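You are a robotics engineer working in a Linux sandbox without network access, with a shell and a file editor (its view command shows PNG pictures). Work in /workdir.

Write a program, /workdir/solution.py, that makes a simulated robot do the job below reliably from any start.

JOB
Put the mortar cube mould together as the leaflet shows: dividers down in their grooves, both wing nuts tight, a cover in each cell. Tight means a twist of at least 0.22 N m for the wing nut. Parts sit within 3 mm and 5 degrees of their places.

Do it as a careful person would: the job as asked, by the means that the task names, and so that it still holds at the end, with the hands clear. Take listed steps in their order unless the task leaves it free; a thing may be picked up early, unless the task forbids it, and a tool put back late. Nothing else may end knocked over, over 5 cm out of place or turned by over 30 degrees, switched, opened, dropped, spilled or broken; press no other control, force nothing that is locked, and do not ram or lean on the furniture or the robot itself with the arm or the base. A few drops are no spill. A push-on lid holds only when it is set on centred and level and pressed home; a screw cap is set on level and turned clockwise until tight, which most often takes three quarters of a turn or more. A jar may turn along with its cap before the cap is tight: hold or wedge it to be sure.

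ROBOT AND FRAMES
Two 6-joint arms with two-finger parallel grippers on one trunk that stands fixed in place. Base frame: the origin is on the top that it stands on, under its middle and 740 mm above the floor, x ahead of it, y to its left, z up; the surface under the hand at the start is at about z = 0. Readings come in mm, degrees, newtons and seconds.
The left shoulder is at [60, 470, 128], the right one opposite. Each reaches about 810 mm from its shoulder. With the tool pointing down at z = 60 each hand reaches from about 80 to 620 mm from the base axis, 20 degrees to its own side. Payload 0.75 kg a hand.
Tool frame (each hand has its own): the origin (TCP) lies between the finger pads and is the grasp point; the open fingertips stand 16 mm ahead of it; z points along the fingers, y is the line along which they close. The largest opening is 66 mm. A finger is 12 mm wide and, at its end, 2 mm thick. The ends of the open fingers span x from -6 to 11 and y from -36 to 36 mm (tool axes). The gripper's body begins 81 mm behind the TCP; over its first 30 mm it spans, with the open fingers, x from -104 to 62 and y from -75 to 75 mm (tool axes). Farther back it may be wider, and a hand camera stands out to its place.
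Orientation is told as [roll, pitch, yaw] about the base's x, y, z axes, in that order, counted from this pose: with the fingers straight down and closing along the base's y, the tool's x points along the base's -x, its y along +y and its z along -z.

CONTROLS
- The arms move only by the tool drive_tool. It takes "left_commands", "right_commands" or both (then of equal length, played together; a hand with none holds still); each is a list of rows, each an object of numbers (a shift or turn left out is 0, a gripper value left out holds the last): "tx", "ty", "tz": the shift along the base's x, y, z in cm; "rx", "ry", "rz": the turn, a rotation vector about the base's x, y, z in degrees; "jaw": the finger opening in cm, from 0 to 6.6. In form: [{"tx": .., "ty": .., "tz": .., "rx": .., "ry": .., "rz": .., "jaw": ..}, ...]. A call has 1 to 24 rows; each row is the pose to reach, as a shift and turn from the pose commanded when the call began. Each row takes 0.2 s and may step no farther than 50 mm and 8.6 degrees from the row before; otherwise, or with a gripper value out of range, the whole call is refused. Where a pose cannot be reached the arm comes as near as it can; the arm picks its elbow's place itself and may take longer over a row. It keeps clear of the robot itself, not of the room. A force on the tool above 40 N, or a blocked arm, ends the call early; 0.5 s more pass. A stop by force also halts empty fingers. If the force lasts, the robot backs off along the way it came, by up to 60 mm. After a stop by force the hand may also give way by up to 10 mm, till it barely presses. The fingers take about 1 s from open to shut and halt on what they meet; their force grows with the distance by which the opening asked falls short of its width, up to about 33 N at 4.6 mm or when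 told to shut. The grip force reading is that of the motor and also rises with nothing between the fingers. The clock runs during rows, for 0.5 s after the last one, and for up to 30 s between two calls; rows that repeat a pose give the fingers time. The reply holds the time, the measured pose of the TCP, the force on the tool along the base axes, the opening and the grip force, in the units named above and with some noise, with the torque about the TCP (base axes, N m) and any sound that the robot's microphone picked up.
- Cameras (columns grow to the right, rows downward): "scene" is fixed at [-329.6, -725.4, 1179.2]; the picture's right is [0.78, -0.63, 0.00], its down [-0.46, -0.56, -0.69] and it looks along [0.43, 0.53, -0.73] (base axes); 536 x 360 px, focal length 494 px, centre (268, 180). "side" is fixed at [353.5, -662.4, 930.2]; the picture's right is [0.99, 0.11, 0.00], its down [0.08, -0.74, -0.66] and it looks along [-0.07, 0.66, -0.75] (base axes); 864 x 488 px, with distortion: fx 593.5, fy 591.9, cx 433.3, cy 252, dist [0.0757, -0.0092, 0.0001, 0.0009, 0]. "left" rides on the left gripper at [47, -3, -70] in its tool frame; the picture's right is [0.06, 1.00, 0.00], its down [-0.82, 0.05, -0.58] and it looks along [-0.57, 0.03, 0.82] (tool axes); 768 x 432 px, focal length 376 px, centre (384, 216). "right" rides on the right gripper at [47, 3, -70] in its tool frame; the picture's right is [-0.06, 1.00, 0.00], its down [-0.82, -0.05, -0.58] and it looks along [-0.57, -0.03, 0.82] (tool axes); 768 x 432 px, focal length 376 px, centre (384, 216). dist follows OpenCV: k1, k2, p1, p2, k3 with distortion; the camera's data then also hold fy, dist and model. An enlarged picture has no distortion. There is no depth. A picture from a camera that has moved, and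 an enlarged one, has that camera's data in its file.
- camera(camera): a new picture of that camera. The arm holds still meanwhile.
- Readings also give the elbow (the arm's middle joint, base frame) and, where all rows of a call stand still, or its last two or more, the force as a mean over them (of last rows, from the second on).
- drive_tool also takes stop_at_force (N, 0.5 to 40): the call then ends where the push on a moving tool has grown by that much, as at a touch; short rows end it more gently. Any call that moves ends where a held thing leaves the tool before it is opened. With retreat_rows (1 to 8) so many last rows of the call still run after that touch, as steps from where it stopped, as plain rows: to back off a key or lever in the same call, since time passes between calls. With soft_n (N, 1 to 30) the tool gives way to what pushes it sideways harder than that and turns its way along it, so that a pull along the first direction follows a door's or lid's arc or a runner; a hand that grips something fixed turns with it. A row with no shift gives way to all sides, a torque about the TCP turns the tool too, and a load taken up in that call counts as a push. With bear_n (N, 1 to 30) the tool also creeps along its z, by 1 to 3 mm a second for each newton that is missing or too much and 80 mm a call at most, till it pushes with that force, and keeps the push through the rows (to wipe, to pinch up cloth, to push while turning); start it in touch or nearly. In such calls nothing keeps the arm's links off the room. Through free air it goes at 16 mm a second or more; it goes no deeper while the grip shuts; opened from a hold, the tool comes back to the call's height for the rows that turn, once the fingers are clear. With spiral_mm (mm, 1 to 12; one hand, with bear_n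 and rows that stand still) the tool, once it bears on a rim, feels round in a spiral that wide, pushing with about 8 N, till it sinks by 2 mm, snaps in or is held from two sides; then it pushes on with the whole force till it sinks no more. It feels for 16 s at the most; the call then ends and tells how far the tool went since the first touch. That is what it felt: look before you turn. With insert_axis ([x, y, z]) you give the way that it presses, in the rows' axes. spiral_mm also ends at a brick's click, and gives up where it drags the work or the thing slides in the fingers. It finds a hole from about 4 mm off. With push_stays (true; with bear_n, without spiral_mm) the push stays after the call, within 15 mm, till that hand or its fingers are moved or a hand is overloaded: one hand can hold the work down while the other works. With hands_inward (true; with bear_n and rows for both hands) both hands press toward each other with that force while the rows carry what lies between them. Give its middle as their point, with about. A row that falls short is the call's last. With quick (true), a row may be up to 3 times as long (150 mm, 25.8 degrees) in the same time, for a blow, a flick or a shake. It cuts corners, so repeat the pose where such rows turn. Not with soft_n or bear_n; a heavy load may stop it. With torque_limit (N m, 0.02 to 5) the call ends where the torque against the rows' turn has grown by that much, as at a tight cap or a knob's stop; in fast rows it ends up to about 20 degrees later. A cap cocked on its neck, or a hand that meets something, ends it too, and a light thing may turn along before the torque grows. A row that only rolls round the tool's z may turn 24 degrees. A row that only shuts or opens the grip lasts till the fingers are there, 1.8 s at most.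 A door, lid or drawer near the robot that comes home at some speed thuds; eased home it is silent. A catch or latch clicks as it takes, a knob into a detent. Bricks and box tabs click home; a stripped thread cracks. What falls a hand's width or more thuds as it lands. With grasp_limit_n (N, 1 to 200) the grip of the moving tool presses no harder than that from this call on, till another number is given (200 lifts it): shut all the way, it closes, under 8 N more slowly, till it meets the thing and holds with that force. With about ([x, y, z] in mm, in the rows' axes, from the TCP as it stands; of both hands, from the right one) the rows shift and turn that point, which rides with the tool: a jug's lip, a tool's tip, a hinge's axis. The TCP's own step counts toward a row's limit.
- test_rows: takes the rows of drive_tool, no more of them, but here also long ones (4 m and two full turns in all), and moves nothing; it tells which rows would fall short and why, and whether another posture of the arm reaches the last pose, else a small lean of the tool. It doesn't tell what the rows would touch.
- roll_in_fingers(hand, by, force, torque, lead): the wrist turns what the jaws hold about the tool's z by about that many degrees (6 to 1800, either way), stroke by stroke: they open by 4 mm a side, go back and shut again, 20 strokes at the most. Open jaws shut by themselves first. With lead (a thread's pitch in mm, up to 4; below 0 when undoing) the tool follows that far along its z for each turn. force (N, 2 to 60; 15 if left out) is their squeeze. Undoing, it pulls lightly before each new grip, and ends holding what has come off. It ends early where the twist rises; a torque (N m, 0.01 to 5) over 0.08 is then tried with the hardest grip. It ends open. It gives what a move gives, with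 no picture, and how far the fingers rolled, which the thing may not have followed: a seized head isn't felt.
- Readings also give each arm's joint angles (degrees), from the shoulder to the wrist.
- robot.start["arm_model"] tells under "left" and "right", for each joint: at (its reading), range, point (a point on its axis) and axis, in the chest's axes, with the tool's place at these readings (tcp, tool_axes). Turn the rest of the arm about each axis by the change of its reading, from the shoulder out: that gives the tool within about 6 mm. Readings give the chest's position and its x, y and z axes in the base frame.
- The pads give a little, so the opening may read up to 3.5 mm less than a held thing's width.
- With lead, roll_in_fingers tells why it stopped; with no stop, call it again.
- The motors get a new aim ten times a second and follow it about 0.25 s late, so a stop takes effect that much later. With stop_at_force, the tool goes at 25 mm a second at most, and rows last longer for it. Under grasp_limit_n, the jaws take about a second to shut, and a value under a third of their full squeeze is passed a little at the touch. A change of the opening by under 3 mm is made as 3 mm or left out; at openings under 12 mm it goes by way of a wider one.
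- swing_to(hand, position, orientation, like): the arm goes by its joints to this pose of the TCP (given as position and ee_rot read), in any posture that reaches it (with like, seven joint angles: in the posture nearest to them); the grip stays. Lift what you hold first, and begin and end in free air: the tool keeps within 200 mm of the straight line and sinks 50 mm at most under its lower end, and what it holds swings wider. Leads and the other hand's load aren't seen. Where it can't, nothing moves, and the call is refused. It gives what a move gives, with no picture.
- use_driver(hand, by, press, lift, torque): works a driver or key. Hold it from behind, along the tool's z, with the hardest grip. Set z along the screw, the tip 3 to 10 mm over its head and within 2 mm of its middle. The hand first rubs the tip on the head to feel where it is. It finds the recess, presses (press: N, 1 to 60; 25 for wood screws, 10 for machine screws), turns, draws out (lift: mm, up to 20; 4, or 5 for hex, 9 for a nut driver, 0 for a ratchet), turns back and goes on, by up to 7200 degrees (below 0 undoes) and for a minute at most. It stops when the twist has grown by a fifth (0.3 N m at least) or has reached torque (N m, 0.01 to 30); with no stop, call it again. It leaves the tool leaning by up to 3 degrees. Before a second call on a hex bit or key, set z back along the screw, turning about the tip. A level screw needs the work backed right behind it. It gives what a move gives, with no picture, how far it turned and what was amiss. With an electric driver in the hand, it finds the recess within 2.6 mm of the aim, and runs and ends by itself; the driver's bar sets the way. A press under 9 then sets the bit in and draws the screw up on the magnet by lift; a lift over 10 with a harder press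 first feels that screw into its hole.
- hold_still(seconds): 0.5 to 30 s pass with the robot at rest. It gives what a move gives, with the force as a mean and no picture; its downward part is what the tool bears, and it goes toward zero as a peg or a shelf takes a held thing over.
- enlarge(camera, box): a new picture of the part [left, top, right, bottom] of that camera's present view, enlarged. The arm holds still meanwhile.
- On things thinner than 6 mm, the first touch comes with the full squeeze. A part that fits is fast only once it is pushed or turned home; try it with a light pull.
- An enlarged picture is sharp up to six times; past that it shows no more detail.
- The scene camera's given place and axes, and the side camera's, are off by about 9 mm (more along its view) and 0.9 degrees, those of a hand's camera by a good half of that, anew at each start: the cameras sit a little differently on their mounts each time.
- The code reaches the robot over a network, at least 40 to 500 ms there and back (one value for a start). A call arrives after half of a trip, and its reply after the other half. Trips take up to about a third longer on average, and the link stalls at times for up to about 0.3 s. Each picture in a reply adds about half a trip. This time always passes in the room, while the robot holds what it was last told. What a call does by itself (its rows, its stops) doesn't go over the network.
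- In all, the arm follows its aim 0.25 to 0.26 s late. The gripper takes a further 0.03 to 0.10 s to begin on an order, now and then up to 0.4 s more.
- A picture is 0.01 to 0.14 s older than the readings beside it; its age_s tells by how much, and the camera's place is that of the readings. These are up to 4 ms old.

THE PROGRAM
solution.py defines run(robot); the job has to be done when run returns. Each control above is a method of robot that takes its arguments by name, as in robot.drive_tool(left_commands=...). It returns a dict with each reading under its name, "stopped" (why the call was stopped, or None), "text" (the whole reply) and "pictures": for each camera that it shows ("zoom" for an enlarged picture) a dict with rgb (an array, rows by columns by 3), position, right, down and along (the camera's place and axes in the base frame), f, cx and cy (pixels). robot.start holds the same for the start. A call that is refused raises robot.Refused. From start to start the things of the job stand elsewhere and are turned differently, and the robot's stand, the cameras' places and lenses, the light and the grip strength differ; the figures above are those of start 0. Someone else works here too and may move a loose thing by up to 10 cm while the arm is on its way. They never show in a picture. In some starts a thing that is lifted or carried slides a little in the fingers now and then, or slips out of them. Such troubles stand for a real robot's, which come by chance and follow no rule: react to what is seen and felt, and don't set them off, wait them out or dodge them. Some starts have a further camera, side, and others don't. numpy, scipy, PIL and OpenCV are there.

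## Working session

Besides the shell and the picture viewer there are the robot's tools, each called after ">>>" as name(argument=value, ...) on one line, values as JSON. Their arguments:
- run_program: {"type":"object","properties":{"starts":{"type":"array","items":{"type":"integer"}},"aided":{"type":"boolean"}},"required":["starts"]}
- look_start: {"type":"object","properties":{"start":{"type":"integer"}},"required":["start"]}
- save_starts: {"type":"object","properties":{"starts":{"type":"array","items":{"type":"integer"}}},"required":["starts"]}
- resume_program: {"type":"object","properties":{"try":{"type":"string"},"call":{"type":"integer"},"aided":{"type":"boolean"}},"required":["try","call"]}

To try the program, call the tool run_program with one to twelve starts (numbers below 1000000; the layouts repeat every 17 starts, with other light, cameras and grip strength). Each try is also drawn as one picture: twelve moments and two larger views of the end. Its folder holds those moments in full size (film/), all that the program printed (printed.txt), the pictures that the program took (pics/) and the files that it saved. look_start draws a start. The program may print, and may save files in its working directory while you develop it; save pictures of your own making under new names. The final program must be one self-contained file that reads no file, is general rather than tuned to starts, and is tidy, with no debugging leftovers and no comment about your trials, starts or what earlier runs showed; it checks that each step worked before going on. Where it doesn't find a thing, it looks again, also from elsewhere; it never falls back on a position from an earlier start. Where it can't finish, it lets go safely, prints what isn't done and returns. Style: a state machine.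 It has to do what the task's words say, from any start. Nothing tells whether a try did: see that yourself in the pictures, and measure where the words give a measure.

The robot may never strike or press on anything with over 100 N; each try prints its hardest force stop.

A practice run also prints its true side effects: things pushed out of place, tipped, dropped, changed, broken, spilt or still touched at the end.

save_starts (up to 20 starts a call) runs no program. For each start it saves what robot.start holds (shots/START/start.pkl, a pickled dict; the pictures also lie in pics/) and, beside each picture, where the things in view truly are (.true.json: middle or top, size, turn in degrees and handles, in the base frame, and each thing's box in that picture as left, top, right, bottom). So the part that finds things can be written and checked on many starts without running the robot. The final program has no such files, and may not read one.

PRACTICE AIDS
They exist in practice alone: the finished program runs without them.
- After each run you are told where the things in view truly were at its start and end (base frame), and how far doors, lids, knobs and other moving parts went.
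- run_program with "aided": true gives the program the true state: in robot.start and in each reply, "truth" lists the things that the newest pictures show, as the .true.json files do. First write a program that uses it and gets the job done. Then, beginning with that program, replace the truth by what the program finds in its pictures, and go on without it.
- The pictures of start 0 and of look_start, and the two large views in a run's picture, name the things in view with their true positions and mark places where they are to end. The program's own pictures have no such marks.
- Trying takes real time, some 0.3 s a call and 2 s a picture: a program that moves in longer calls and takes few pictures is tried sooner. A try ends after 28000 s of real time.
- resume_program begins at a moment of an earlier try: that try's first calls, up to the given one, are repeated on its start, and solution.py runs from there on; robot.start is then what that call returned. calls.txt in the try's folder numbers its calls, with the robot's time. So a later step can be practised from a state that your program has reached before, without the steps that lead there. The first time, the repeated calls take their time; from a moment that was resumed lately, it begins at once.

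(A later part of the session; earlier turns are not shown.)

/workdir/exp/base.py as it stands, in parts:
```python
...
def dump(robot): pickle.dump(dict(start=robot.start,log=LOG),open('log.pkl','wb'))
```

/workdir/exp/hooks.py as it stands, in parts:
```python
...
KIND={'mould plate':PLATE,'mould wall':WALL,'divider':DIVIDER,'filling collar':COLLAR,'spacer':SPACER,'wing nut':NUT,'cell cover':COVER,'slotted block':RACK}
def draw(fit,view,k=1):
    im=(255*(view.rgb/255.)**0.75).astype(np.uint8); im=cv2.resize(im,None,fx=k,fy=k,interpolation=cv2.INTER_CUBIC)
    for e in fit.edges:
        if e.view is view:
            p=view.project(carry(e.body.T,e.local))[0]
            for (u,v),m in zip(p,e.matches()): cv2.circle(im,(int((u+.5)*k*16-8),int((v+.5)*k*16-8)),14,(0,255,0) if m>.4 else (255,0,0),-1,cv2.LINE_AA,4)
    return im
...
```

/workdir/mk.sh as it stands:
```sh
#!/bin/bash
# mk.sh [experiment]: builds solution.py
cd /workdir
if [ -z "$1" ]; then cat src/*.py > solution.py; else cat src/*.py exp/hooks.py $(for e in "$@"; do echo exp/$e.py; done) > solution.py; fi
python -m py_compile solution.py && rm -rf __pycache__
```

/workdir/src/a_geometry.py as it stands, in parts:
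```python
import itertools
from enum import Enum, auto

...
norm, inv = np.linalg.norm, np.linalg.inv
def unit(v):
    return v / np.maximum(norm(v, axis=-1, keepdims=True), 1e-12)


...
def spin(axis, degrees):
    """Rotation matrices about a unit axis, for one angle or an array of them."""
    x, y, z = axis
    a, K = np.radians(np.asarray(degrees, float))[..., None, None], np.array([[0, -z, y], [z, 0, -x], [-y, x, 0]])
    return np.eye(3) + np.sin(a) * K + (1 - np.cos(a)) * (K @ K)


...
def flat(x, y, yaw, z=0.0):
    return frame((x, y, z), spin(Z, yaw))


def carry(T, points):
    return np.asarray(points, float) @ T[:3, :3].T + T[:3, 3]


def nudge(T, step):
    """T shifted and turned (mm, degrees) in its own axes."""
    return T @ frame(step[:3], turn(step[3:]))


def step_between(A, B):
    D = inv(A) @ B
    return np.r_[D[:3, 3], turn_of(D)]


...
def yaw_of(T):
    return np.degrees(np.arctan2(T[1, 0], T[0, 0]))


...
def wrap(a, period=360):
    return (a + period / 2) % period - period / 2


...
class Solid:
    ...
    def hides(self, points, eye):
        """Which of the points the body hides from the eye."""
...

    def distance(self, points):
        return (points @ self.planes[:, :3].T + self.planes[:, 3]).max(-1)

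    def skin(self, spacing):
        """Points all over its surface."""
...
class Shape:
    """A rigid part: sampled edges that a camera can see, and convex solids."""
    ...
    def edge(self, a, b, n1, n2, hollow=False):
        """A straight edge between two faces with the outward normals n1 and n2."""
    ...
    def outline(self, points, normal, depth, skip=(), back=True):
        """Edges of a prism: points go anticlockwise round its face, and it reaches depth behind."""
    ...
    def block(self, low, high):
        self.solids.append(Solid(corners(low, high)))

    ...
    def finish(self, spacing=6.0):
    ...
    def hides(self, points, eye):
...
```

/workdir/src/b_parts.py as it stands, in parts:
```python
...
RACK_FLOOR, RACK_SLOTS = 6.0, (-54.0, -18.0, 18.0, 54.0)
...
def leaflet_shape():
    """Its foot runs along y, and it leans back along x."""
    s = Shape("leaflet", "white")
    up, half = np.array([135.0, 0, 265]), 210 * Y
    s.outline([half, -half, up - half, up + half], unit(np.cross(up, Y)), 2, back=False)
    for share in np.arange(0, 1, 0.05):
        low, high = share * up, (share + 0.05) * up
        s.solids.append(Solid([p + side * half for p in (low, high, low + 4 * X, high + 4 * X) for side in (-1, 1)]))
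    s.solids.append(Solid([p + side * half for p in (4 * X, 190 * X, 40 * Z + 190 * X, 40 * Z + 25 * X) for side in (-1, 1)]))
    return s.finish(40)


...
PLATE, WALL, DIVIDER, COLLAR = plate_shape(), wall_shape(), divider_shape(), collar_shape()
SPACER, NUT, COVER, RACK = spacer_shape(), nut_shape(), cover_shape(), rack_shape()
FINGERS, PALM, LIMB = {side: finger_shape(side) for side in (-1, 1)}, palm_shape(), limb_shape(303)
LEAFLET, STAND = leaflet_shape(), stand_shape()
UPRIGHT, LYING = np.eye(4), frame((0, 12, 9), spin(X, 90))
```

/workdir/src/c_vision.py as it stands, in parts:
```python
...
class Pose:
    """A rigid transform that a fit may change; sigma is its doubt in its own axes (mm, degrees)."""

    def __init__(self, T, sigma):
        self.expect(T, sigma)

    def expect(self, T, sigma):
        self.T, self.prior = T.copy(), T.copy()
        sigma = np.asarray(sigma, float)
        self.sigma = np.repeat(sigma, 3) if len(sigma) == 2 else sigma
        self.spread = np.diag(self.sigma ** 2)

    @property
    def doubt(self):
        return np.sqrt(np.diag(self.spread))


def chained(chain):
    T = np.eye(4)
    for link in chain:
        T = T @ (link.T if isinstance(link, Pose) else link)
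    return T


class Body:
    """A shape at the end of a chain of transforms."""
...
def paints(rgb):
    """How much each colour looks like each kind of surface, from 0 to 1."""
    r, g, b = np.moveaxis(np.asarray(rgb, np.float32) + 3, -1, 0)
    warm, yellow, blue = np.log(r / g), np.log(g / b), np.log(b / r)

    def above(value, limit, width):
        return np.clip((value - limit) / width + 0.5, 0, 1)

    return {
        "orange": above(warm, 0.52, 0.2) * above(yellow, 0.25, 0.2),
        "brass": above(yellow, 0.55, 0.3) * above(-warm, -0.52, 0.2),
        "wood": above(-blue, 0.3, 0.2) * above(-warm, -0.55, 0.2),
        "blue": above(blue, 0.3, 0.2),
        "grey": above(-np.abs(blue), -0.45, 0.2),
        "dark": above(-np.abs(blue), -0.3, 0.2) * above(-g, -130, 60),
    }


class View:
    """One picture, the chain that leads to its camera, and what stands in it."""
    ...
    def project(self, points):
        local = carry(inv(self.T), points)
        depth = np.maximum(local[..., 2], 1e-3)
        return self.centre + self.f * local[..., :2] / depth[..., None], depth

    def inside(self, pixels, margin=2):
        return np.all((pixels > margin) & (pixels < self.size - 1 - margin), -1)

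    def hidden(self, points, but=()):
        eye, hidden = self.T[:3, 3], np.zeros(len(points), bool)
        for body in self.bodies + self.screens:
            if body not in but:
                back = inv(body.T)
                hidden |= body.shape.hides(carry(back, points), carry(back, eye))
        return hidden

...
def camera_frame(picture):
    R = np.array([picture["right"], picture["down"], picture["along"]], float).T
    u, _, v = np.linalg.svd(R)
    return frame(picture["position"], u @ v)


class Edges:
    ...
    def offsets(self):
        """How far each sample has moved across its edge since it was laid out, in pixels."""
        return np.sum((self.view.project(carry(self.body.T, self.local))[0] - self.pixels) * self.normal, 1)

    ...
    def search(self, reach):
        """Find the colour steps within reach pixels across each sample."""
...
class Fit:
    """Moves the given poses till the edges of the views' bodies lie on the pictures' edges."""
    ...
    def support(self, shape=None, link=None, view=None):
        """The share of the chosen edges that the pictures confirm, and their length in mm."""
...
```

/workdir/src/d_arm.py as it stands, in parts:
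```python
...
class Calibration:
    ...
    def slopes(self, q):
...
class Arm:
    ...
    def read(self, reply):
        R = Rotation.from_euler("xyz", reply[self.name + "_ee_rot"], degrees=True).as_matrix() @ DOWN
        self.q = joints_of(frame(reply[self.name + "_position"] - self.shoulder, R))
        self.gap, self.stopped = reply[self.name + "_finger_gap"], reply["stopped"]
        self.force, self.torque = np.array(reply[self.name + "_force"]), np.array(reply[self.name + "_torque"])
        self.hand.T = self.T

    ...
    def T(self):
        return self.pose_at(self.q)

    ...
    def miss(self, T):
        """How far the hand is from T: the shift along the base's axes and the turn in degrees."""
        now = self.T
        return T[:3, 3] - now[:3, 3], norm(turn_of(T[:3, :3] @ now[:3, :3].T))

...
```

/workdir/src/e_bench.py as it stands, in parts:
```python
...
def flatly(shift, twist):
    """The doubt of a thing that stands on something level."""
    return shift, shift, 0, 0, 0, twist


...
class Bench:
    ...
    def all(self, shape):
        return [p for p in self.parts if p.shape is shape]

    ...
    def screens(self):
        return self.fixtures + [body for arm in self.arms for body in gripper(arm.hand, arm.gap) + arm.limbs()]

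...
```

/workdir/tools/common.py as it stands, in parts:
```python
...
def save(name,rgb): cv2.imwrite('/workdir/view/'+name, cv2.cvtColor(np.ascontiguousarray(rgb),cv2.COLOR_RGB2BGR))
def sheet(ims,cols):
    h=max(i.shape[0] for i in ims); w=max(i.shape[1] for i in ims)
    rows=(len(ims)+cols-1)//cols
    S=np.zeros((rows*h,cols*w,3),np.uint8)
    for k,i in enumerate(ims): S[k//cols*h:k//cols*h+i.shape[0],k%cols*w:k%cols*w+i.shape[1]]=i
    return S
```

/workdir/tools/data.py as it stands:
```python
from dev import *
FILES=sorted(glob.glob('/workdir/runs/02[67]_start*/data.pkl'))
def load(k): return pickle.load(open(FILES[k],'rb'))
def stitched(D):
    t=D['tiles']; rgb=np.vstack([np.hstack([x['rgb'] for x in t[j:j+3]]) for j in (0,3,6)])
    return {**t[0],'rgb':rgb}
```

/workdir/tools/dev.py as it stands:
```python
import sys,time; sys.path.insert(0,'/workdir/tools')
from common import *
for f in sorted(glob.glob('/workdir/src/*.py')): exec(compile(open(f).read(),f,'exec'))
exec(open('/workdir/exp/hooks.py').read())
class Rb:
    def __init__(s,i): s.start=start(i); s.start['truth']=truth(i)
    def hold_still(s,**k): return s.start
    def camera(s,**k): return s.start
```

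View /workdir/view/a.png

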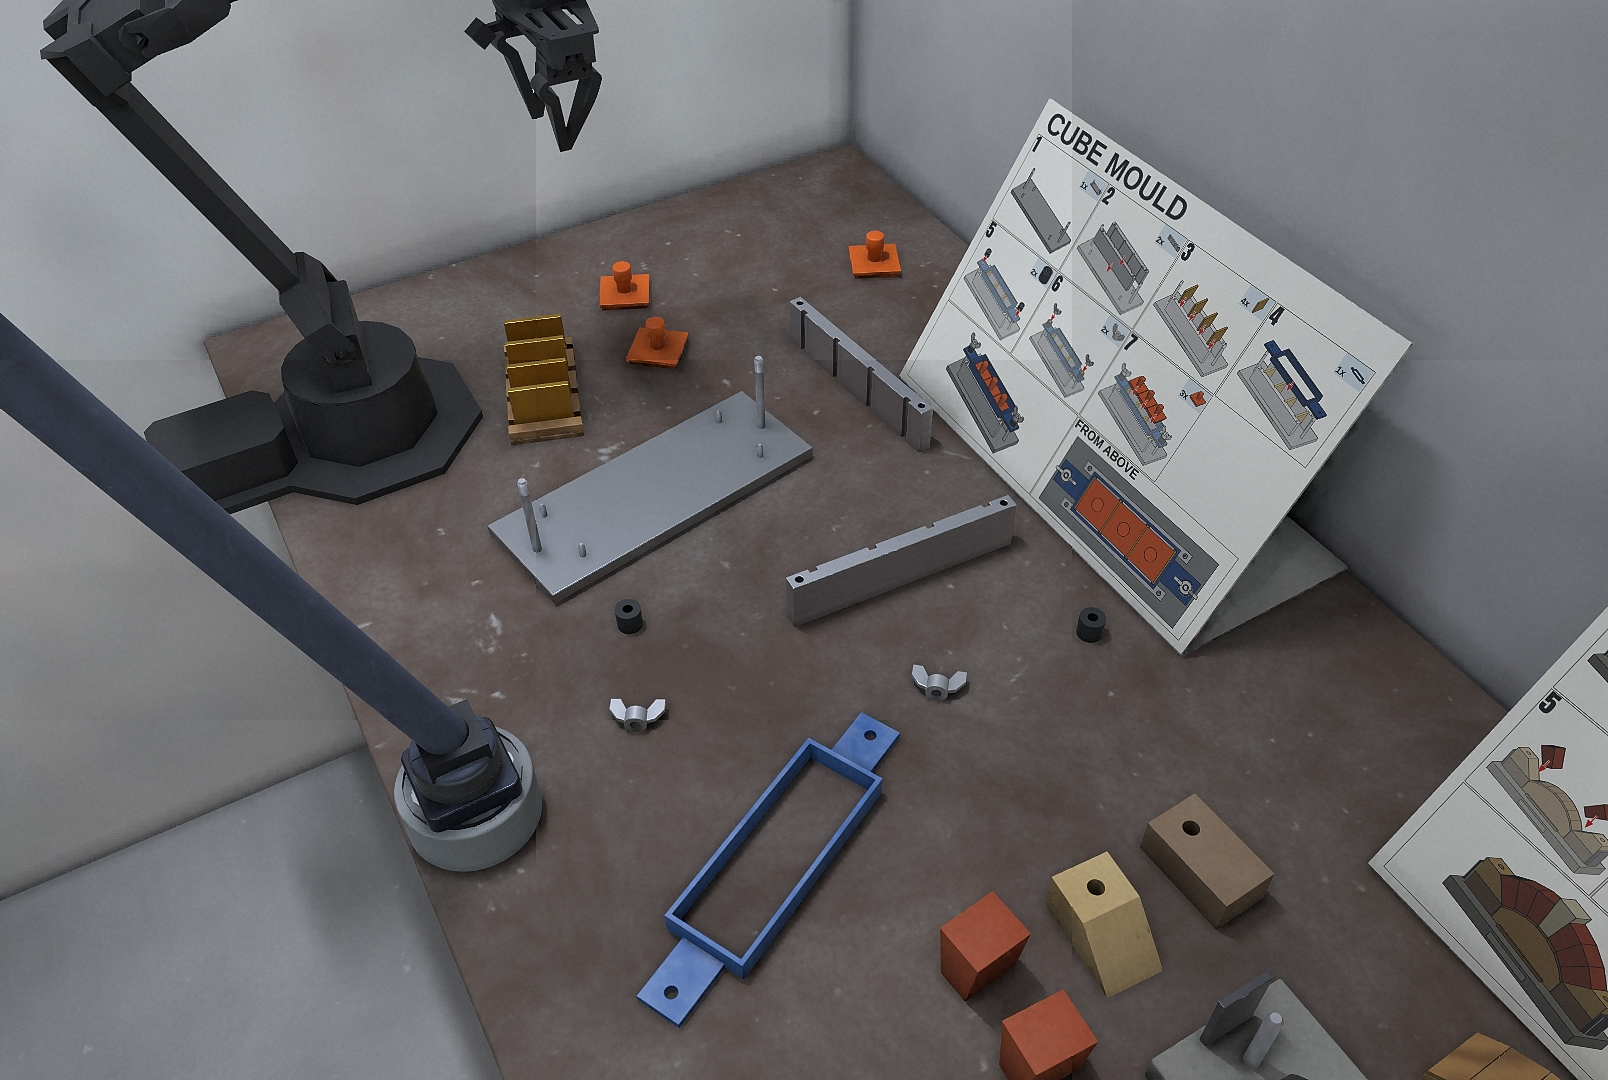

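```bash
cd /workdir/tools; cat > t10.py <<'E'
from data import *
ALL={s.name:s for s in (*KIND.values(),LEAFLET,STAND,PALM,LIMB)}
def probes(shape,T):
    s=shape.samples; R=T[:3,:3]; out=[]
    for k in (0,1):
        up=(s[:,2+k]@R.T)[:,2]>.4
        out.append(carry(T,s[up,0]+2*s[up,4+k]+.2*s[up,2+k]))
    p=np.vstack(out); return p[::max(1,len(p)//60)]
S={}
for k in range(len(FILES)):
    D=load(k); views=[]
    for l in D['log']:
        v=View(l['pic'],l['T']); v.bodies=[Body(ALL[n],T) for n,T in l['bodies']]; v.screens=[Body(FINGERS[a],l['screens'][i][1]) for i,a in enumerate((-1,1))]; views.append(('hand',v))
    pic=stitched(D); cam=Pose(camera_frame(pic),(11,.7)); v=View(pic,cam); v.bodies=views[-1][1].bodies; f=Fit([v],[cam],4,spacing=8); views.append(('scene',v))
    print(k,np.array(f.support()),step_between(cam.prior,cam.T))
    for kind,v in views:
        g=np.mgrid[100:520:12,-280:560:12,0:1].reshape(3,-1).T*1.; px=v.project(g)[0]; ok=v.inside(px)&~v.hidden(g+Z)
        t=np.log(v.read(px[ok][None])[0]+3); table=np.median(t,0)
        def rel(c): c=c-table; return np.c_[c.mean(1),c[:,0]-c[:,2],c[:,0]-c[:,1]]
        S.setdefault((kind,'table'),[]).append(rel(t)); S.setdefault((kind,'abs'),[]).append(np.array([[table.mean(),table[0]-table[2],table[0]-table[1]]]))
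        for b in v.bodies:
            p=probes(b.shape,b.T); px=v.project(p)[0]; ok=v.inside(px)&~v.hidden(p)
            if ok.sum()>5: S.setdefault((kind,b.shape.name),[]).append(np.median(rel(np.log(v.read(px[ok][None])[0]+3)),0)[None])
for key in sorted(S):
    a=np.vstack(S[key]); print(key,len(a),*[np.percentile(a[:,j],[2,15,50,85,98]) for j in range(3)])
E
OMP_NUM_THREADS=1 python t10.py
```

```text
0 [   0.82 6563.45] [-8.82 -1.83  6.97 -0.42 -0.34 -0.23]
1 [   0.8  6838.93] [ 0.48  1.77 -6.63 -0.45  0.57  0.06]
2 [   0.8 6750.8] [ 6.45 -2.89 -1.25 -0.11  0.65  0.72]
3 [   0.8  6103.25] [-3.43 -5.64 -4.52 -0.06  0.96  0.67]
4 [   0.81 6665.02] [ -5.26  -3.31 -14.25  -0.1   -0.88  -0.06]
5 [   0.78 6810.64] [-8.81  1.71 16.21 -0.06 -0.91 -0.09]
6 [   0.82 6644.34] [ 5.96 -3.27 -2.38 -1.22 -0.65 -0.02]
7 [   0.8  6678.07] [ 6.42 -2.85 -0.78  0.42 -0.94 -0.02]
8 [   0.84 6355.67] [ -0.36  -1.93 -11.9   -0.15  -0.7   -0.41]
9 [   0.8  7116.31] [ 0.83 -1.1  15.57 -0.01  0.55  0.28]
10 [   0.82 6825.41] [-1.93 -0.21 -7.84 -0.55 -0.76  0.24]
11 [   0.82 6363.19] [ 2.59 -5.23 16.54  0.62  0.63 -0.03]
('hand', 'abs') 208 [4.33 4.47 4.6  4.72 4.86] [0.09 0.21 0.26 0.31 0.35] [0.08 0.14 0.15 0.19 0.21]
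('hand', 'collar') 115 [0.09 0.2  0.3  0.41 0.51] [-0.9  -0.83 -0.73 -0.67 -0.62] [-0.44 -0.4  -0.36 -0.32 -0.29]
('hand', 'cover') 190 [-0.21 -0.01  0.17  0.29  0.41] [0.62 0.79 0.97 1.2  1.37] [0.29 0.42 0.52 0.58 0.61]
('hand', 'divider') 300 [-0.02  0.1   0.28  0.63  1.01] [-0.12  0.36  0.58  0.73  0.8 ] [-0.16 -0.02  0.05  0.08  0.1 ]
('hand', 'plate') 165 [0.32 0.37 0.47 0.7  0.95] [-0.35 -0.32 -0.26 -0.24 -0.22] [-0.19 -0.17 -0.15 -0.14 -0.13]
('hand', 'rack') 88 [-0.32 -0.1   0.06  0.19  0.32] [0.15 0.2  0.31 0.38 0.41] [0.04 0.06 0.1  0.12 0.13]
('hand', 'spacer') 157 [-0.64 -0.44 -0.3  -0.12  0.  ] [-0.33 -0.3  -0.26 -0.24 -0.21] [-0.18 -0.16 -0.15 -0.14 -0.13]
('hand', 'table') 125409 [-0.63 -0.18 -0.    0.1   0.21] [-0.21 -0.05 -0.01  0.03  0.08] [-0.11 -0.03 -0.01  0.02  0.05]
('hand', 'wall') 226 [0.38 0.45 0.52 0.65 0.93] [-0.36 -0.29 -0.25 -0.22 -0.2 ] [-0.2  -0.16 -0.14 -0.13 -0.13]
('hand', 'wing nut') 198 [0.36 0.57 0.7  0.87 0.96] [-0.34 -0.31 -0.26 -0.23 -0.19] [-0.18 -0.16 -0.15 -0.13 -0.13]
('scene', 'abs') 12 [4.24 4.28 4.33 4.42 4.43] [0.14 0.21 0.26 0.29 0.31] [0.11 0.14 0.16 0.17 0.19]
('scene', 'collar') 12 [0.27 0.29 0.35 0.41 0.47] [-0.87 -0.84 -0.81 -0.77 -0.73] [-0.42 -0.4  -0.38 -0.36 -0.34]
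('scene', 'cover') 36 [-0.22  0.04  0.16  0.25  0.32] [1.08 1.14 1.2  1.23 1.27] [0.55 0.57 0.58 0.59 0.61]
('scene', 'divider') 48 [-0.1   0.05  0.15  0.21  0.24] [0.58 0.65 0.7  0.74 0.76] [0.08 0.09 0.1  0.1  0.11]
('scene', 'plate') 12 [0.31 0.39 0.48 0.57 0.64] [-0.25 -0.25 -0.25 -0.24 -0.23] [-0.15 -0.15 -0.14 -0.14 -0.14]
('scene', 'rack') 12 [-0.06  0.02  0.09  0.22  0.29] [0.37 0.38 0.39 0.4  0.4 ] [0.11 0.11 0.12 0.12 0.13]
('scene', 'spacer') 24 [-0.45 -0.39 -0.27 -0.17 -0.07] [-0.29 -0.27 -0.26 -0.25 -0.24] [-0.16 -0.15 -0.15 -0.14 -0.14]
('scene', 'table') 22282 [-0.71 -0.14  0.    0.1   0.19] [-0.23 -0.04 -0.01  0.04  0.09] [-0.13 -0.03 -0.    0.02  0.05]
('scene', 'wall') 24 [0.43 0.46 0.54 0.59 0.8 ] [-0.27 -0.25 -0.24 -0.23 -0.22] [-0.15 -0.14 -0.14 -0.13 -0.13]
('scene', 'wing nut') 24 [0.55 0.63 0.79 0.94 1.05] [-0.26 -0.24 -0.24 -0.23 -0.23] [-0.14 -0.14 -0.13 -0.13 -0.13]
```

```bash
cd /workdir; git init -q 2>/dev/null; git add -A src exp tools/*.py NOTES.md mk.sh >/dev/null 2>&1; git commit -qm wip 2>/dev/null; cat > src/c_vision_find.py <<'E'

# ---------------------------------------------------------------- finding things in a picture


class Pattern:
    """The level upper edges of a thing at rest, with a spot of its paint inside each.

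    Its members are shapes with their poses; it looks the same after a turn by period degrees.
    """

    MARKS = 70

    def __init__(self, members, period):
        self.members, marks = members, []
        for shape, T in members:
            s = shape.samples @ T[:3, :3].T
            s[:, 0] += T[:3, 3]
            for face in (0, 1):
                upper = s[(s[:, 2 + face, 2] > 0.4) & (np.abs(s[:, 1, 2]) < 0.4)]
                for other, W in members:
                    upper = upper[~other.hides(carry(inv(W), upper[:, 0] + Z), carry(inv(W), Z * 5000))]
                marks += [(p, np.degrees(np.arctan2(t[1], t[0])), p + 2.5 * inward, shape.paint)
                          for p, t, inward in upper[:, [0, 1, 4 + face]]]
        self.marks = [marks[k] for k in np.linspace(0, len(marks) - 1, self.MARKS).astype(int)]
        self.radius = max(norm(mark[0][:2]) for mark in self.marks)
        self.yaws = np.linspace(0, period, int(np.radians(period) * self.radius / 4) + 1, endpoint=False)


class Search:
    """Slides patterns over one view, which it lays flat at the height of each edge."""

    CELL, BORDER, WAYS, UNSEEN = 2.0, 135, 12, 30
    # From and to, relative to the table's colour: the logarithms of brightness, red by blue, and red by green.
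    TOPS = {"grey": ((0.2, 9), (-0.45, -0.12), (-9, 9)), "dark": ((-9, 0.15), (-0.42, -0.14), (-9, 9)),
            "blue": ((-9, 9), (-9, -0.48), (-9, 9)), "orange": ((-9, 9), (0.4, 9), (0.24, 9)),
            "brass": ((-9, 9), (0.2, 9), (-9, 0.22)), "wood": ((-9, 9), (0.12, 0.55), (-9, 0.22)),
            "white": ((0.4, 9), (-0.4, 0.05), (-9, 9))}

    def __init__(self, view, low, high):
        self.view, self.low = view, np.array(low, float)
        self.size = ((np.array(high) - low) / self.CELL).astype(int) + 1
        self.free, self.layers = np.full(view.size[::-1], 255, np.uint8), {}
        for body in view.bodies + view.screens:
            self.cover(body)
        colour, seen = self.flattened(0)
        inner = (slice(self.BORDER, -self.BORDER),) * 2
        self.seen = seen[inner].mean()
        self.table = np.median(np.log(colour[inner][seen[inner]] + 3), 0) if self.seen else np.zeros(3)

    def cover(self, body):
        """Leave out the part of the picture that a known body fills."""
        for solid in body.shape.solids:
            pixels, depth = self.view.project(carry(body.T, solid.skin(60)))
            if np.sum(depth > 10) > 2:
                cv2.fillConvexPoly(self.free, cv2.convexHull(pixels[depth > 10].astype(np.int32)), 0)
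        self.layers = {}

    def flattened(self, height):
        """The picture as a map of the level at this height, and where that map tells something."""
        view = self.view
        level = np.c_[X * self.CELL, Y * self.CELL, [*(self.low - self.BORDER * self.CELL), height]]
        level[:, 2] -= view.T[:3, 3]
        H = np.c_[X * view.f, Y * view.f, [*view.centre, 1]] @ view.T[:3, :3].T @ level
        size = tuple(map(int, self.size + 2 * self.BORDER))
        colour, free = (cv2.warpPerspective(image, H, size, flags=cv2.INTER_LINEAR | cv2.WARP_INVERSE_MAP)
                        for image in (view.level(1), self.free))
        ahead = H[2, 0] * np.arange(size[0]) + H[2, 1] * np.arange(size[1])[:, None] + H[2, 2] > 20
        return colour, cv2.erode(np.uint8(ahead & (free > 200)), np.ones((3, 3))) > 0

    def layer(self, height, kind):
        """From 0 to 100, over a level: an edge that runs in the way with this number, or this paint."""
        height = 2 * round(height / 2)
        if height not in self.layers:
            colour, seen = self.flattened(height)
            dx, dy = (cv2.Sobel(np.sqrt(colour + 10), -1, *way, scale=0.25) for way in ((1, 0), (0, 1)))
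            xx, xy, yy = (np.einsum("ijk,ijk->ij", a, b) for a, b in ((dx, dx), (dx, dy), (dy, dy)))
            r, g, b = np.moveaxis(np.log(colour + 3) - np.float32(self.table), 2, 0)
            self.layers[height] = dict(seen=seen, slopes=(xx, xy, yy), tints=((r + g + b) / 3, r - b, r - g))
        layers = self.layers[height]
        if kind not in layers:
            if kind in self.TOPS:
                like = np.prod([np.clip(np.minimum(tint - low, high - tint) / 0.1 + 0.5, 0, 1)
                                for tint, (low, high) in zip(layers["tints"], self.TOPS[kind])], 0)
            else:
                (xx, xy, yy), (c, s) = layers["slopes"], map(float, spin(Z, kind * 180 / self.WAYS)[:2, 0])
                across = (s * s * xx - 2 * s * c * xy + c * c * yy) / (xx + yy + 1e-6)
                like = np.square(np.square(np.square(across))) * (xx + yy) / (xx + yy + 0.3)
            like = cv2.dilate(np.uint8(100 * like * layers["seen"]), np.ones((3, 3)))
            layers[kind] = np.maximum(like, np.uint8(self.UNSEEN) * ~layers["seen"]).astype(np.uint16)
        return layers[kind]

    def scores(self, pattern, yaw):
        """For every place: how well the edges agree, times how well the paint does."""
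        R, (width, height) = spin(Z, yaw), self.size
        sums = np.zeros((2, height, width), np.uint16)
        for point, way, spot, paint in pattern.marks:
            for total, p, kind in zip(sums, (point, spot), (round((way + yaw) / 180 * self.WAYS) % self.WAYS, paint)):
                column, row = np.round((R @ p)[:2] / self.CELL).astype(int) + self.BORDER
                total += self.layer(p[2], kind)[row:row + height, column:column + width]
        return cv2.blur(np.float32(sums[0]) * sums[1], (3, 3)) / (100 * pattern.MARKS) ** 2

    def guesses(self, pattern, count, yaws=None):
        """The best few poses of a pattern, with their scores."""
        peaks, chosen = [], []
        for yaw in pattern.yaws if yaws is None else yaws:
            scores = self.scores(pattern, yaw)
            for _ in range(4):
                _, score, _, place = cv2.minMaxLoc(scores)
                peaks.append((score, yaw, self.low + self.CELL * np.array(place)))
                cv2.circle(scores, place, 10, 0, -1)
        for score, yaw, place in sorted(peaks, key=lambda peak: -peak[0]):
            if score > 0.15 and all(norm(place - p) > 20 or abs(wrap(yaw - a)) > 25 for _, a, p in chosen):
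                chosen.append((score, yaw, place))
        return [(score, flat(*place, yaw)) for score, yaw, place in chosen[:count]]
E
cd tools; cat > t11.py <<'E'
from data import *
ALL={s.name:s for s in (*KIND.values(),LEAFLET,STAND,PALM,LIMB)}
I=np.eye(4)
PAT={'leaflet':Pattern([(LEAFLET,I)],360),'plate':Pattern([(PLATE,I)],180),'collar':Pattern([(COLLAR,I)],180),'cover':Pattern([(COVER,I)],90),
 'rack':Pattern([(RACK,I)]+[(DIVIDER,flat(x,0,0,6)) for x in RACK_SLOTS],180),'wall':Pattern([(WALL,I)],360),'wing nut':Pattern([(NUT,LYING)],360),'spacer':Pattern([(SPACER,I)],0)}
def scene(D):
    pic=stitched(D); cam=Pose(camera_frame(pic),(11,.7)); v=View(pic,cam); v.screens=[Body(ALL[n],T) for n,T in D['screens'] if n in ALL and n!='leaflet']
    return v
if __name__=='__main__':
  for k in map(int,sys.argv[1:]):
    D=load(k); v=scene(D); B=[Body(ALL[n],T) for n,T in D['log'][-1]['bodies']]
    v.bodies=B; Fit([v],[v.chain[0]],4,spacing=8); v.bodies=[]
    t=time.time(); s=Search(v,(30,-340),(680,620))
    for name,p in PAT.items():
        g=s.guesses(p,6,np.arange(-10,10.1,1) if name=='leaflet' else None); out=''
        for score,T in g:
            d=min([norm((b.T@inv(LYING) if b.shape is NUT else b.T)[:2,3]-T[:2,3]) for b in B if b.shape.name==name]+[999]); out+=' %.2f(%s)'%(score,'%.0f'%d if name!='leaflet' else '%.0f %.0f %.0f'%(*T[:2,3],yaw_of(T)))
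        print(k,name,out,'%.1fs'%(time.time()-t)); t=time.time()
        if name=='leaflet': s.cover(Body(LEAFLET,g[0][1]))
E
sed -i 's/        "dark": above(-np.abs(blue), -0.3, 0.2) \* above(-g, -130, 60),/&\n        "white": above(-np.abs(blue), -0.45, 0.2) * above(g, 90, 40),/' ../src/c_vision.py; OMP_NUM_THREADS=1 python t11.py 0 1 6
```

```text
0 leaflet  0.82(554 108 -2) 0.78(554 130 -2) 0.76(552 88 -2) 0.72(556 158 -2) 0.56(548 62 1) 0.44(548 212 3) 0.4s
0 plate  0.80(1) 0.44(19) 0.42(29) 0.39(47) 0.22(399) 0.21(228) 1.0s
0 collar  0.88(0) 0.50(20) 0.48(20) 0.47(6) 0.39(41) 0.37(40) 0.7s
0 cover  0.86(1) 0.85(2) 0.83(1) 0.69(1) 0.63(108) 0.49(82) 0.2s
0 rack  0.43(3) 0.34(37) 0.33(73) 0.28(40) 0.23(20) 0.15(45) 0.4s
0 wall  0.84(1) 0.82(1) 0.82(0) 0.79(2) 0.66(28) 0.64(55) 1.0s
0 wing nut  0.91(1) 0.89(1) 0.60(4) 0.57(8) 0.54(143) 0.54(7) 0.5s
0 spacer  0.86(0) 0.81(0) 0.60(73) 0.57(495) 0.0s
1 leaflet  0.75(566 104 0) 0.74(566 126 0) 0.70(566 148 0) 0.68(566 82 0) 0.52(560 176 3) 0.45(560 200 -4) 0.3s
1 plate  0.80(1) 0.46(34) 0.42(20) 0.39(48) 0.27(90) 0.23(386) 1.0s
1 collar  0.93(0) 0.70(6) 0.54(20) 0.48(20) 0.45(20) 0.37(40) 0.7s
1 cover  0.84(3) 0.83(1) 0.83(3) 0.78(3) 0.75(2) 0.54(96) 0.2s
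1 rack  0.47(2) 0.37(38) 0.32(38) 0.27(22) 0.19(72) 0.16(16) 0.4s
1 wall  0.85(1) 0.85(2) 0.82(1) 0.81(1) 0.63(131) 0.62(111) 1.2s
1 wing nut  0.93(0) 0.90(2) 0.56(7) 0.56(290) 0.52(6) 0.52(290) 0.4s
1 spacer  0.83(1) 0.80(1) 0.48(490) 0.41(555) 0.0s
6 leaflet  0.78(568 72 1) 0.78(568 50 1) 0.74(568 94 1) 0.69(568 28 1) 0.57(562 116 3) 0.52(558 146 5) 0.3s
6 plate  0.81(2) 0.41(19) 0.39(50) 0.39(25) 0.25(19) 0.23(18) 1.1s
6 collar  0.92(2) 0.50(22) 0.47(19) 0.37(41) 0.37(43) 0.7s
6 cover  0.83(2) 0.83(1) 0.79(1) 0.62(140) 0.55(124) 0.49(716) 0.2s
6 rack  0.50(1) 0.38(36) 0.32(73) 0.30(764) 0.30(751) 0.29(761) 0.4s
6 wall  0.84(0) 0.83(1) 0.80(0) 0.79(1) 0.61(20) 0.60(22) 0.9s
6 wing nut  0.90(1) 0.90(2) 0.53(151) 0.52(6) 0.52(7) 0.51(6) 0.4s
6 spacer  0.86(1) 0.85(1) 0.53(155) 0.50(20) 0.0s
```

```bash
cd /workdir/tools; cat > t12.py <<'E'
from t11 import *
def leaf(d):
    s = Shape("leaflet", "white")
    up, half = np.array([d[0], 0, d[1]]), d[2] * Y
    s.outline([half, -half, up - half, up + half], unit(np.cross(up, Y)), 2, back=False); s.block((0,0,0),(1,1,1))
    return s.finish(40)
ims=[]
for k in range(12):
    D=load(k); v=scene(D); B=[Body(ALL[n],T) for n,T in D['log'][-1]['bodies']]
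    v.bodies=B; Fit([v],[v.chain[0]],4,spacing=8); v.bodies=[]
    s=Search(v,(450,-100),(680,320)); T=s.guesses(PAT['leaflet'],1,np.arange(-10,10.1,1))[0][1]
    v.screens+=B; best=[]
    d=np.array([135.,265,210])
    for it in range(4):
        p=Pose(T,(8,25,0,0,0,3) if it==0 else (5,5,0,0,0,1)); S=leaf(d); v.bodies=[Body(S,p)]; f=Fit([v],[p],3,spacing=8); T=p.T; e=f.edges[0]; e.search(20); J=[]
        for j in range(3):
            s2=leaf(d+np.eye(3)[j]*1e-4).samples; J.append(np.sum((v.project(carry(T,s2[e.index,0]))[0]-v.project(carry(T,e.local))[0])*e.normal,1)/1e-4)
        A=np.c_[np.array(J).T,e.slopes({p:slice(0,3)},3)]; miss=e.found-e.offsets()[:,None]; like=e.strength*np.exp(-.5*(miss/(8 if it<2 else 3))**2); j=like.argmax(1); r=miss[np.arange(len(e)),j]; w=like.max(1)
        x=np.linalg.solve((A.T*w)@A+np.eye(6)*.01,(A.T*w)@r); d+=x[:3]; T=nudge(T,np.r_[x[3:5],0,0,0,x[5]])
    print(k,d,T[:2,3],'%.1f'%yaw_of(T),f.support())
    if k in(0,6): ims.append(draw(f,v)[0:700,800:1600])
save('a.png',sheet(ims,2))
E
OMP_NUM_THREADS=1 python t12.py
```

```text
0 [152.19 262.28 207.72] [541.03 114.04] -1.9 (0.8939725915824943, 826.4452880140213)
1 [149.62 256.56 208.79] [562.26 128.4 ] 0.2 (0.7774684337820827, 854.4062537969517)
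2 [148.45 257.29 208.12] [555.16 146.94] 0.5 (0.7607745289226296, 836.2292400266618)
3 [149.15 257.51 210.18] [555.1  128.97] -2.1 (0.8888843080206315, 805.2800285235865)
4 [151.55 262.78 207.36] [544.22 107.33] -2.8 (0.8541415134321505, 852.76485079813)
5 [147.81 257.37 213.3 ] [557.54 121.07] -0.0 (0.8553669275146137, 809.192415384086)
6 [148.15 257.49 208.87] [565.23  74.15] 1.0 (0.900427872251767, 842.678988426748)
7 [148.67 256.93 208.96] [556.43 128.04] 0.1 (0.8883555537363705, 840.6591891029702)
8 [151.55 262.29 207.51] [551.21  39.12] 1.3 (0.8912306808264367, 744.4738227046101)
9 [149.22 258.31 208.74] [555.19 126.84] 0.0 (0.8930145777125004, 849.0512009917118)
10 [147.23 258.5  208.2 ] [556.32  75.92] 0.1 (0.748885954411447, 857.5662181953701)
11 [148.97 257.42 208.15] [553.64 146.6 ] 2.4 (0.7795761786756612, 823.3464847838923)
```

View /workdir/view/a.png

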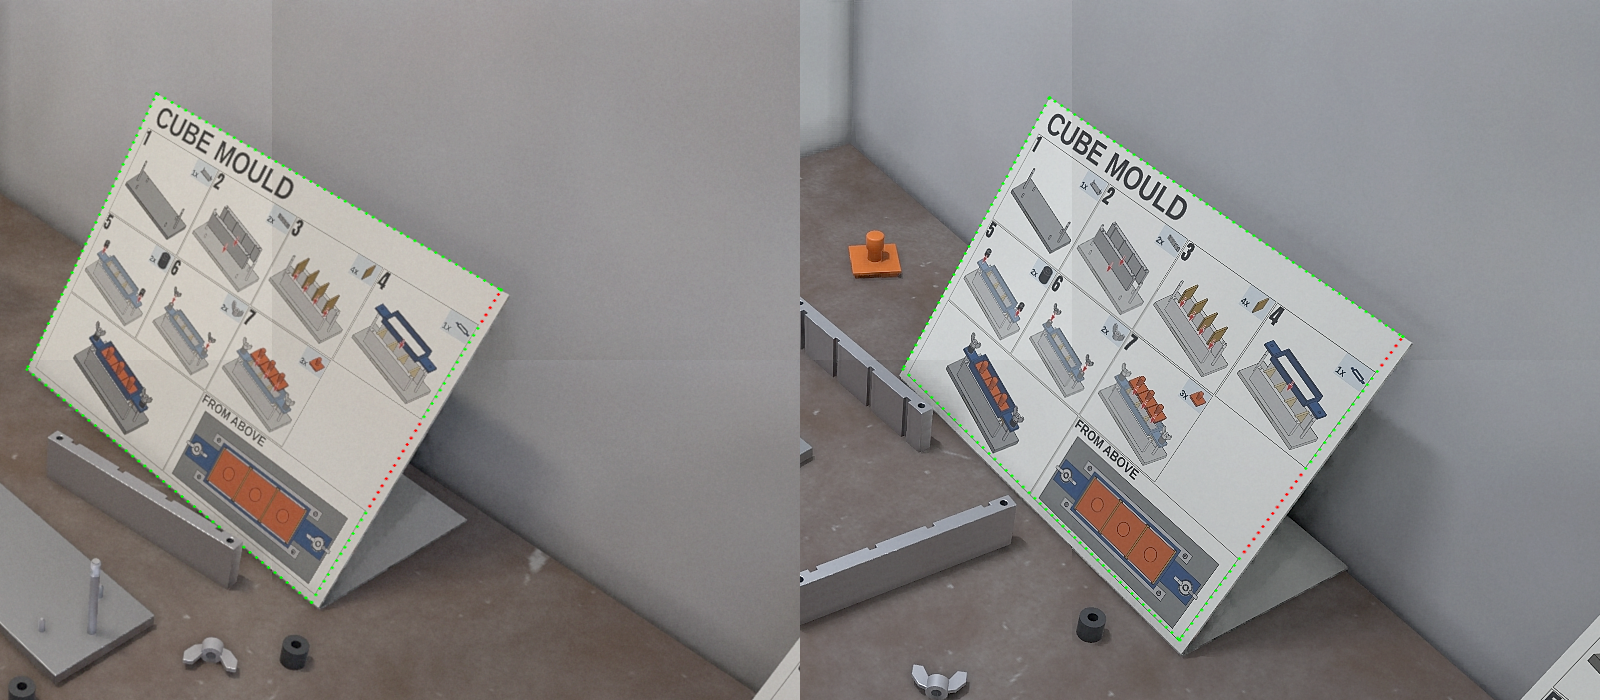

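```bash
cd /workdir; python - <<'E'
s=open('src/b_parts.py').read()
s=s.replace("np.array([135.0, 0, 265]), 210 * Y","np.array([152, 0, 262.5]), 213.3 * Y")
open('src/b_parts.py','w').write(s)
s=open('src/a_geometry.py').read()
s=s.replace("import itertools\n","import copy\nimport itertools\n")
s=s.replace('''    def distance(self, points):
        return min(s.distance(points).min() for s in self.solids)
''','''    def distance(self, points):
        """How far the nearest of the points is from the shape; below 0 inside it."""
        return min(s.distance(points).min() for s in self.solids)
''')
open('src/a_geometry.py','w').write(s)
s=open('src/c_vision.py').read()
s=s.replace('''    @property
    def T(self):
        return chained(self.chain)


def paints''','''    @property
    def T(self):
        return chained(self.chain)

    def distance(self, other):
        return min(a.shape.distance(carry(inv(a.T) @ b.T, b.shape.skin)) for a, b in ((self, other), (other, self)))


def paints''')
open('src/c_vision.py','w').write(s)
s=open('src/c_vision_find.py').read()
s=s.replace('''                for other, W in members:
                    upper = upper[~other.hides(carry(inv(W), upper[:, 0] + Z), carry(inv(W), Z * 5000))]
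''','''                hidden = [np.any([other.hides(carry(inv(W), upper[:, 0] + Z), carry(inv(W), 5000 * (Z + side)))
                                  for other, W in members], 0) for side in (0 * Z, X, -X, Y, -Y)]
                upper = upper[np.sum(hidden, 0) + hidden[0] < 2]
''')
s=s.replace('''        self.view, self.low = view, np.array(low, float)
''','''        self.view, self.low = copy.copy(view), np.array(low, float)
        self.view.screens = []
''').replace('''        """Leave out the part of the picture that a known body fills."""
''','''        """Leave out the part of the picture that a known body fills."""
        self.view.screens.append(body)
''').replace("guesses(self, pattern, count, yaws=None)","guesses(self, pattern, count)").replace("pattern.yaws if yaws is None else yaws","pattern.yaws")
s+='''
    def finds(self, pattern, count):
        """Those guesses that all the edges of the thing bear out, with the weight of their evidence."""
        finds = []
        for score, T in self.guesses(pattern, count):
            slack = 15 if pattern.radius > 200 else 2.5
            pose = Pose(T, flatly(slack, 130 / pattern.radius * (len(pattern.yaws) > 1)))
            self.view.bodies = [Body(shape, pose, W) for shape, W in pattern.members]
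            support, length = Fit([self.view], [pose]).support()
            finds.append(((support - 0.5) * length, pose.T, score, support, length))
        return finds
'''
open('src/c_vision_find.py','w').write(s)
E
cd tools; cat > t13.py <<'E'
from t11 import *
R=[]
for k in map(int,sys.argv[1:]):
    D=load(k); B=[Body(ALL[n],T) for n,T in D['log'][-1]['bodies']]
    v=scene(D); v.bodies=B; Fit([v],[v.chain[0]],4,spacing=8); v.bodies=[]
    s=Search(v,(30,-340),(680,620)); lf=max(s.finds(PAT['leaflet'],2),key=lambda f:f[0]); print(k,'leaflet',lf[1][:2,3],yaw_of(lf[1]),lf[2:]); leaf=Body(LEAFLET,lf[1]); views=[v]
    for l in D['log'][1::3]:
        v=View(l['pic'],l['T']); v.screens=[Body(FINGERS[a],l['screens'][i][1]) for i,a in enumerate((-1,1))]+[Body(STAND,I)]; views.append(v)
    for j,v in enumerate(views):
        for name,p in PAT.items():
            if name=='leaflet': continue
            v.bodies=[b for b in B if b.shape.name!=name and not(name=='rack' and b.shape is DIVIDER)]+[leaf] if j else [leaf]
            s=Search(v,(30,-340),(680,620))
            for ev,T,score,sup,ln in s.finds(p,6):
                best=(999,999)
                for b in B:
                    if b.shape.name==name:
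                        W=b.T@inv(LYING) if b.shape is NUT else b.T; best=min(best,(norm(W[:2,3]-T[:2,3]),abs(wrap(yaw_of(W)-yaw_of(T),b.shape.period*(2 if b.shape is NUT else 1))) if b.shape.period else 0))
                R.append((k,j,name,score,sup,ln,*best,*T[:2,3]))
pickle.dump(R,open('/tmp/R%s.pkl'%sys.argv[1],'wb'))
E
(OMP_NUM_THREADS=1 python t13.py 0 1 2 3 4 5 &  OMP_NUM_THREADS=1 python t13.py 6 7 8 9 10 11; wait)
```

```text
6 leaflet [555.44  62.1 ] 0.9942968219179452 (0.8489689826965332, 0.7182321990473537, 1363.5016054441717)
7 leaflet [547.41 116.78] 0.07886047732049657 (0.9479401111602783, 0.7383395850876074, 1358.0587359056335)
8 leaflet [550.58  31.9 ] 1.5920715512510948 (0.9116920232772827, 0.6877461770033796, 1369.514621214955)
9 leaflet [547.76 116.87] 0.008848244958031926 (0.9381340146064758, 0.734840017027125, 1364.23490216567)
10 leaflet [547.3   65.83] 0.04947900882932437 (0.9517619013786316, 0.705946035850584, 1394.399031138727)
11 leaflet [546.61 135.95] 2.2107384806345185 (0.810870349407196, 0.738690671010754, 1327.3741683409949)
0 leaflet [540.78 108.42] -1.8950454790251638 (0.8675554990768433, 0.7344088562014637, 1349.1895001930645)
1 leaflet [553.13 116.59] 0.31219426333806716 (0.8982090353965759, 0.7267076864515198, 1377.483502711044)
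2 leaflet [547.2  135.38] 0.5122367865294523 (0.8458074331283569, 0.7146710432507847, 1345.3828726332085)
3 leaflet [543.01 117.52] -2.273066503609573 (0.8849760890007019, 0.7370530627563828, 1316.539031336894)
4 leaflet [543.86 101.56] -2.773001719270851 (0.8843816518783569, 0.7122850574544676, 1365.1441062176702)
5 leaflet [547.69 116.09] -0.016511018788772338 (0.8007532358169556, 0.7345874461271918, 1301.521684871078)
```

```bash
cd /workdir/tools; cat > t14.py <<'E'
import pickle,numpy as np,glob
np.set_printoptions(precision=2,suppress=True,linewidth=200)
R=[r for f in glob.glob('/tmp/R*.pkl') for r in pickle.load(open(f,'rb'))]
for name in sorted({r[2] for r in R}):
  for sc in (True,False):
    A=[r for r in R if r[2]==name and (r[1]==0)==sc]; T=np.array([r[3:6] for r in A if r[6]<4 and r[7]<8]); F=[r for r in A if r[6]>25 and not(name=='wall' and r[6]<200)]
    print(name,'scene' if sc else 'hand','true',len(T),'score',np.percentile(T[:,0],[0,10,50]),'sup',np.percentile(T[:,1],[0,10,50]),'len',np.percentile(T[:,2],[0,10,50]).round())
    print('     false',[(r[0],r[1],round(r[3],2),round(r[4],2),round(r[5]),round(r[8]),round(r[9])) for r in sorted(F,key=lambda r:-r[3]*r[4])[:4]])
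# wall flips
for k in range(12):
  for j in range(8):
    A=[r for r in R if r[2]=='wall' and r[:2]==(k,j) and r[6]<4]
    for r in A:
        if r[7]<8:
            for u in A:
                if u[7]>170 and np.hypot(u[8]-r[8],u[9]-r[9])<8: print('%d/%d:%.0f'%(k,j,(r[4]-.5)*r[5]-(u[4]-.5)*u[5]),end=' ')
E
python t14.py
```

```text
collar scene true 18 score [0.47 0.56 0.9 ] sup [0.27 0.73 0.89] len [1657. 1660. 1887.]
     false [(8, 0, 0.41, 0.51, 1645, 400, -195), (0, 0, 0.39, 0.48, 1847, 326, -211), (7, 0, 0.4, 0.47, 1854, 187, 1), (0, 0, 0.37, 0.47, 1882, 244, -198)]
collar hand true 75 score [0.17 0.26 0.44] sup [0.29 0.74 0.84] len [ 333.  726. 1190.]
     false [(6, 2, 0.53, 0.58, 1488, 155, -158), (1, 1, 0.4, 0.73, 1067, 428, -193), (4, 2, 0.42, 0.7, 1120, 404, -190), (2, 1, 0.46, 0.6, 1264, 421, -215)]
cover scene true 48 score [0.49 0.64 0.8 ] sup [0.6  0.64 0.7 ] len [356. 433. 476.]
     false [(9, 0, 0.58, 0.28, 475, 333, 257), (9, 0, 0.59, 0.26, 469, 348, 292), (8, 0, 0.41, 0.35, 322, 296, -325), (11, 0, 0.49, 0.27, 467, 285, 387)]
cover hand true 63 score [0.16 0.24 0.63] sup [0.41 0.54 0.71] len [ 90. 151. 385.]
     false [(6, 2, 0.54, 0.27, 478, 187, -309), (9, 3, 0.28, 0.4, 361, 404, 439), (0, 2, 0.37, 0.28, 405, 259, -331), (6, 2, 0.34, 0.3, 471, 258, -303)]
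plate scene true 13 score [0.57 0.75 0.83] sup [0.79 0.8  0.84] len [1471. 1479. 1500.]
     false [(9, 0, 0.48, 0.61, 1103, 164, 42), (7, 0, 0.44, 0.58, 1162, 170, 170), (1, 0, 0.48, 0.49, 1511, 366, 155), (5, 0, 0.45, 0.48, 1527, 350, 111)]
plate hand true 59 score [0.16 0.18 0.44] sup [0.51 0.76 0.87] len [280. 365. 933.]
     false [(1, 4, 0.36, 0.75, 793, 371, 85), (1, 4, 0.32, 0.78, 708, 373, 69), (9, 1, 0.41, 0.57, 1211, 171, 43), (3, 2, 0.4, 0.57, 795, 355, 170)]
rack scene true 12 score [0.28 0.56 0.63] sup [0.71 0.75 0.78] len [ 626. 1158. 1883.]
     false [(9, 0, 0.48, 0.52, 1947, 311, 202), (6, 0, 0.46, 0.54, 1634, 215, 395), (5, 0, 0.37, 0.65, 1631, 303, 404), (11, 0, 0.48, 0.49, 1879, 277, 328)]
rack hand true 21 score [0.16 0.17 0.39] sup [0.59 0.63 0.7 ] len [ 241.  361. 1311.]
     false [(7, 1, 0.36, 0.72, 1412, 293, 303), (1, 5, 0.34, 0.67, 1005, 366, 407), (11, 2, 0.44, 0.52, 1788, 277, 329), (7, 1, 0.32, 0.69, 1116, 306, 373)]
spacer scene true 23 score [0.78 0.79 0.82] sup [0.83 0.85 0.9 ] len [153. 154. 157.]
     false [(0, 0, 0.57, 0.64, 154, 511, 401), (8, 0, 0.65, 0.5, 152, 169, 131), (10, 0, 0.48, 0.54, 155, 518, 126), (1, 0, 0.48, 0.53, 163, 451, 392)]
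spacer hand true 53 score [0.18 0.62 0.81] sup [0.73 0.81 0.89] len [ 25.  97. 156.]
     false [(9, 1, 0.53, 0.4, 153, 379, -16), (8, 4, 0.37, 0.46, 87, 180, -18), (9, 3, 0.48, 0.36, 161, 161, 170), (3, 4, 0.45, 0.32, 160, 163, -148)]
wall scene true 23 score [0.57 0.77 0.84] sup [0.73 0.78 0.83] len [861. 882. 958.]
     false []
wall hand true 57 score [0.16 0.21 0.39] sup [0.69 0.75 0.86] len [167. 357. 705.]
     false [(5, 2, 0.24, 0.61, 583, 316, -342), (9, 3, 0.35, 0.36, 804, 36, 177), (9, 3, 0.32, 0.36, 747, 36, 153), (5, 2, 0.2, 0.56, 421, 319, -318)]
wing nut scene true 24 score [0.81 0.87 0.91] sup [0.62 0.73 0.81] len [246. 293. 304.]
     false [(11, 0, 0.57, 0.42, 310, 308, -12), (6, 0, 0.53, 0.37, 303, 335, 72), (3, 0, 0.49, 0.35, 296, 480, 373)]
wing nut hand true 76 score [0.26 0.36 0.8 ] sup [0.56 0.7  0.82] len [104. 135. 282.]
     false [(2, 6, 0.33, 0.48, 149, 216, -44), (11, 3, 0.29, 0.54, 125, 265, 234), (11, 3, 0.25, 0.6, 127, 271, 247), (11, 3, 0.24, 0.55, 106, 265, 239)]
0/0:248 0/0:248 0/1:288 0/5:192 0/6:187 1/0:225 1/0:232 1/3:370 1/4:28 1/5:167 1/6:181 2/0:209 2/0:223 2/1:310 2/2:120 2/3:351 2/4:91 2/6:204 2/6:254 3/0:316 3/0:294 3/1:179 3/2:134 3/3:271 3/4:88 3/6:261 4/0:211 4/0:227 4/1:225 4/2:121 4/3:121 4/3:235 4/6:195 5/0:201 5/0:231 5/1:303 5/3:270 5/4:88 5/5:126 5/6:254 5/6:321 6/0:290 6/0:273 6/1:51 6/3:136 6/3:138 7/0:229 7/0:242 7/2:83 7/3:103 7/4:158 7/5:161 8/0:227 8/4:182 8/5:253 8/6:86 9/0:224 9/0:272 9/1:106 9/2:-1 9/4:104 9/5:247 9/5:215 10/0:257 10/0:264 10/1:293 10/2:71 10/3:355 10/4:151 10/6:223 10/6:312 11/0:164 11/0:261 11/1:244 11/2:139 11/3:298 11/5:217 
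```

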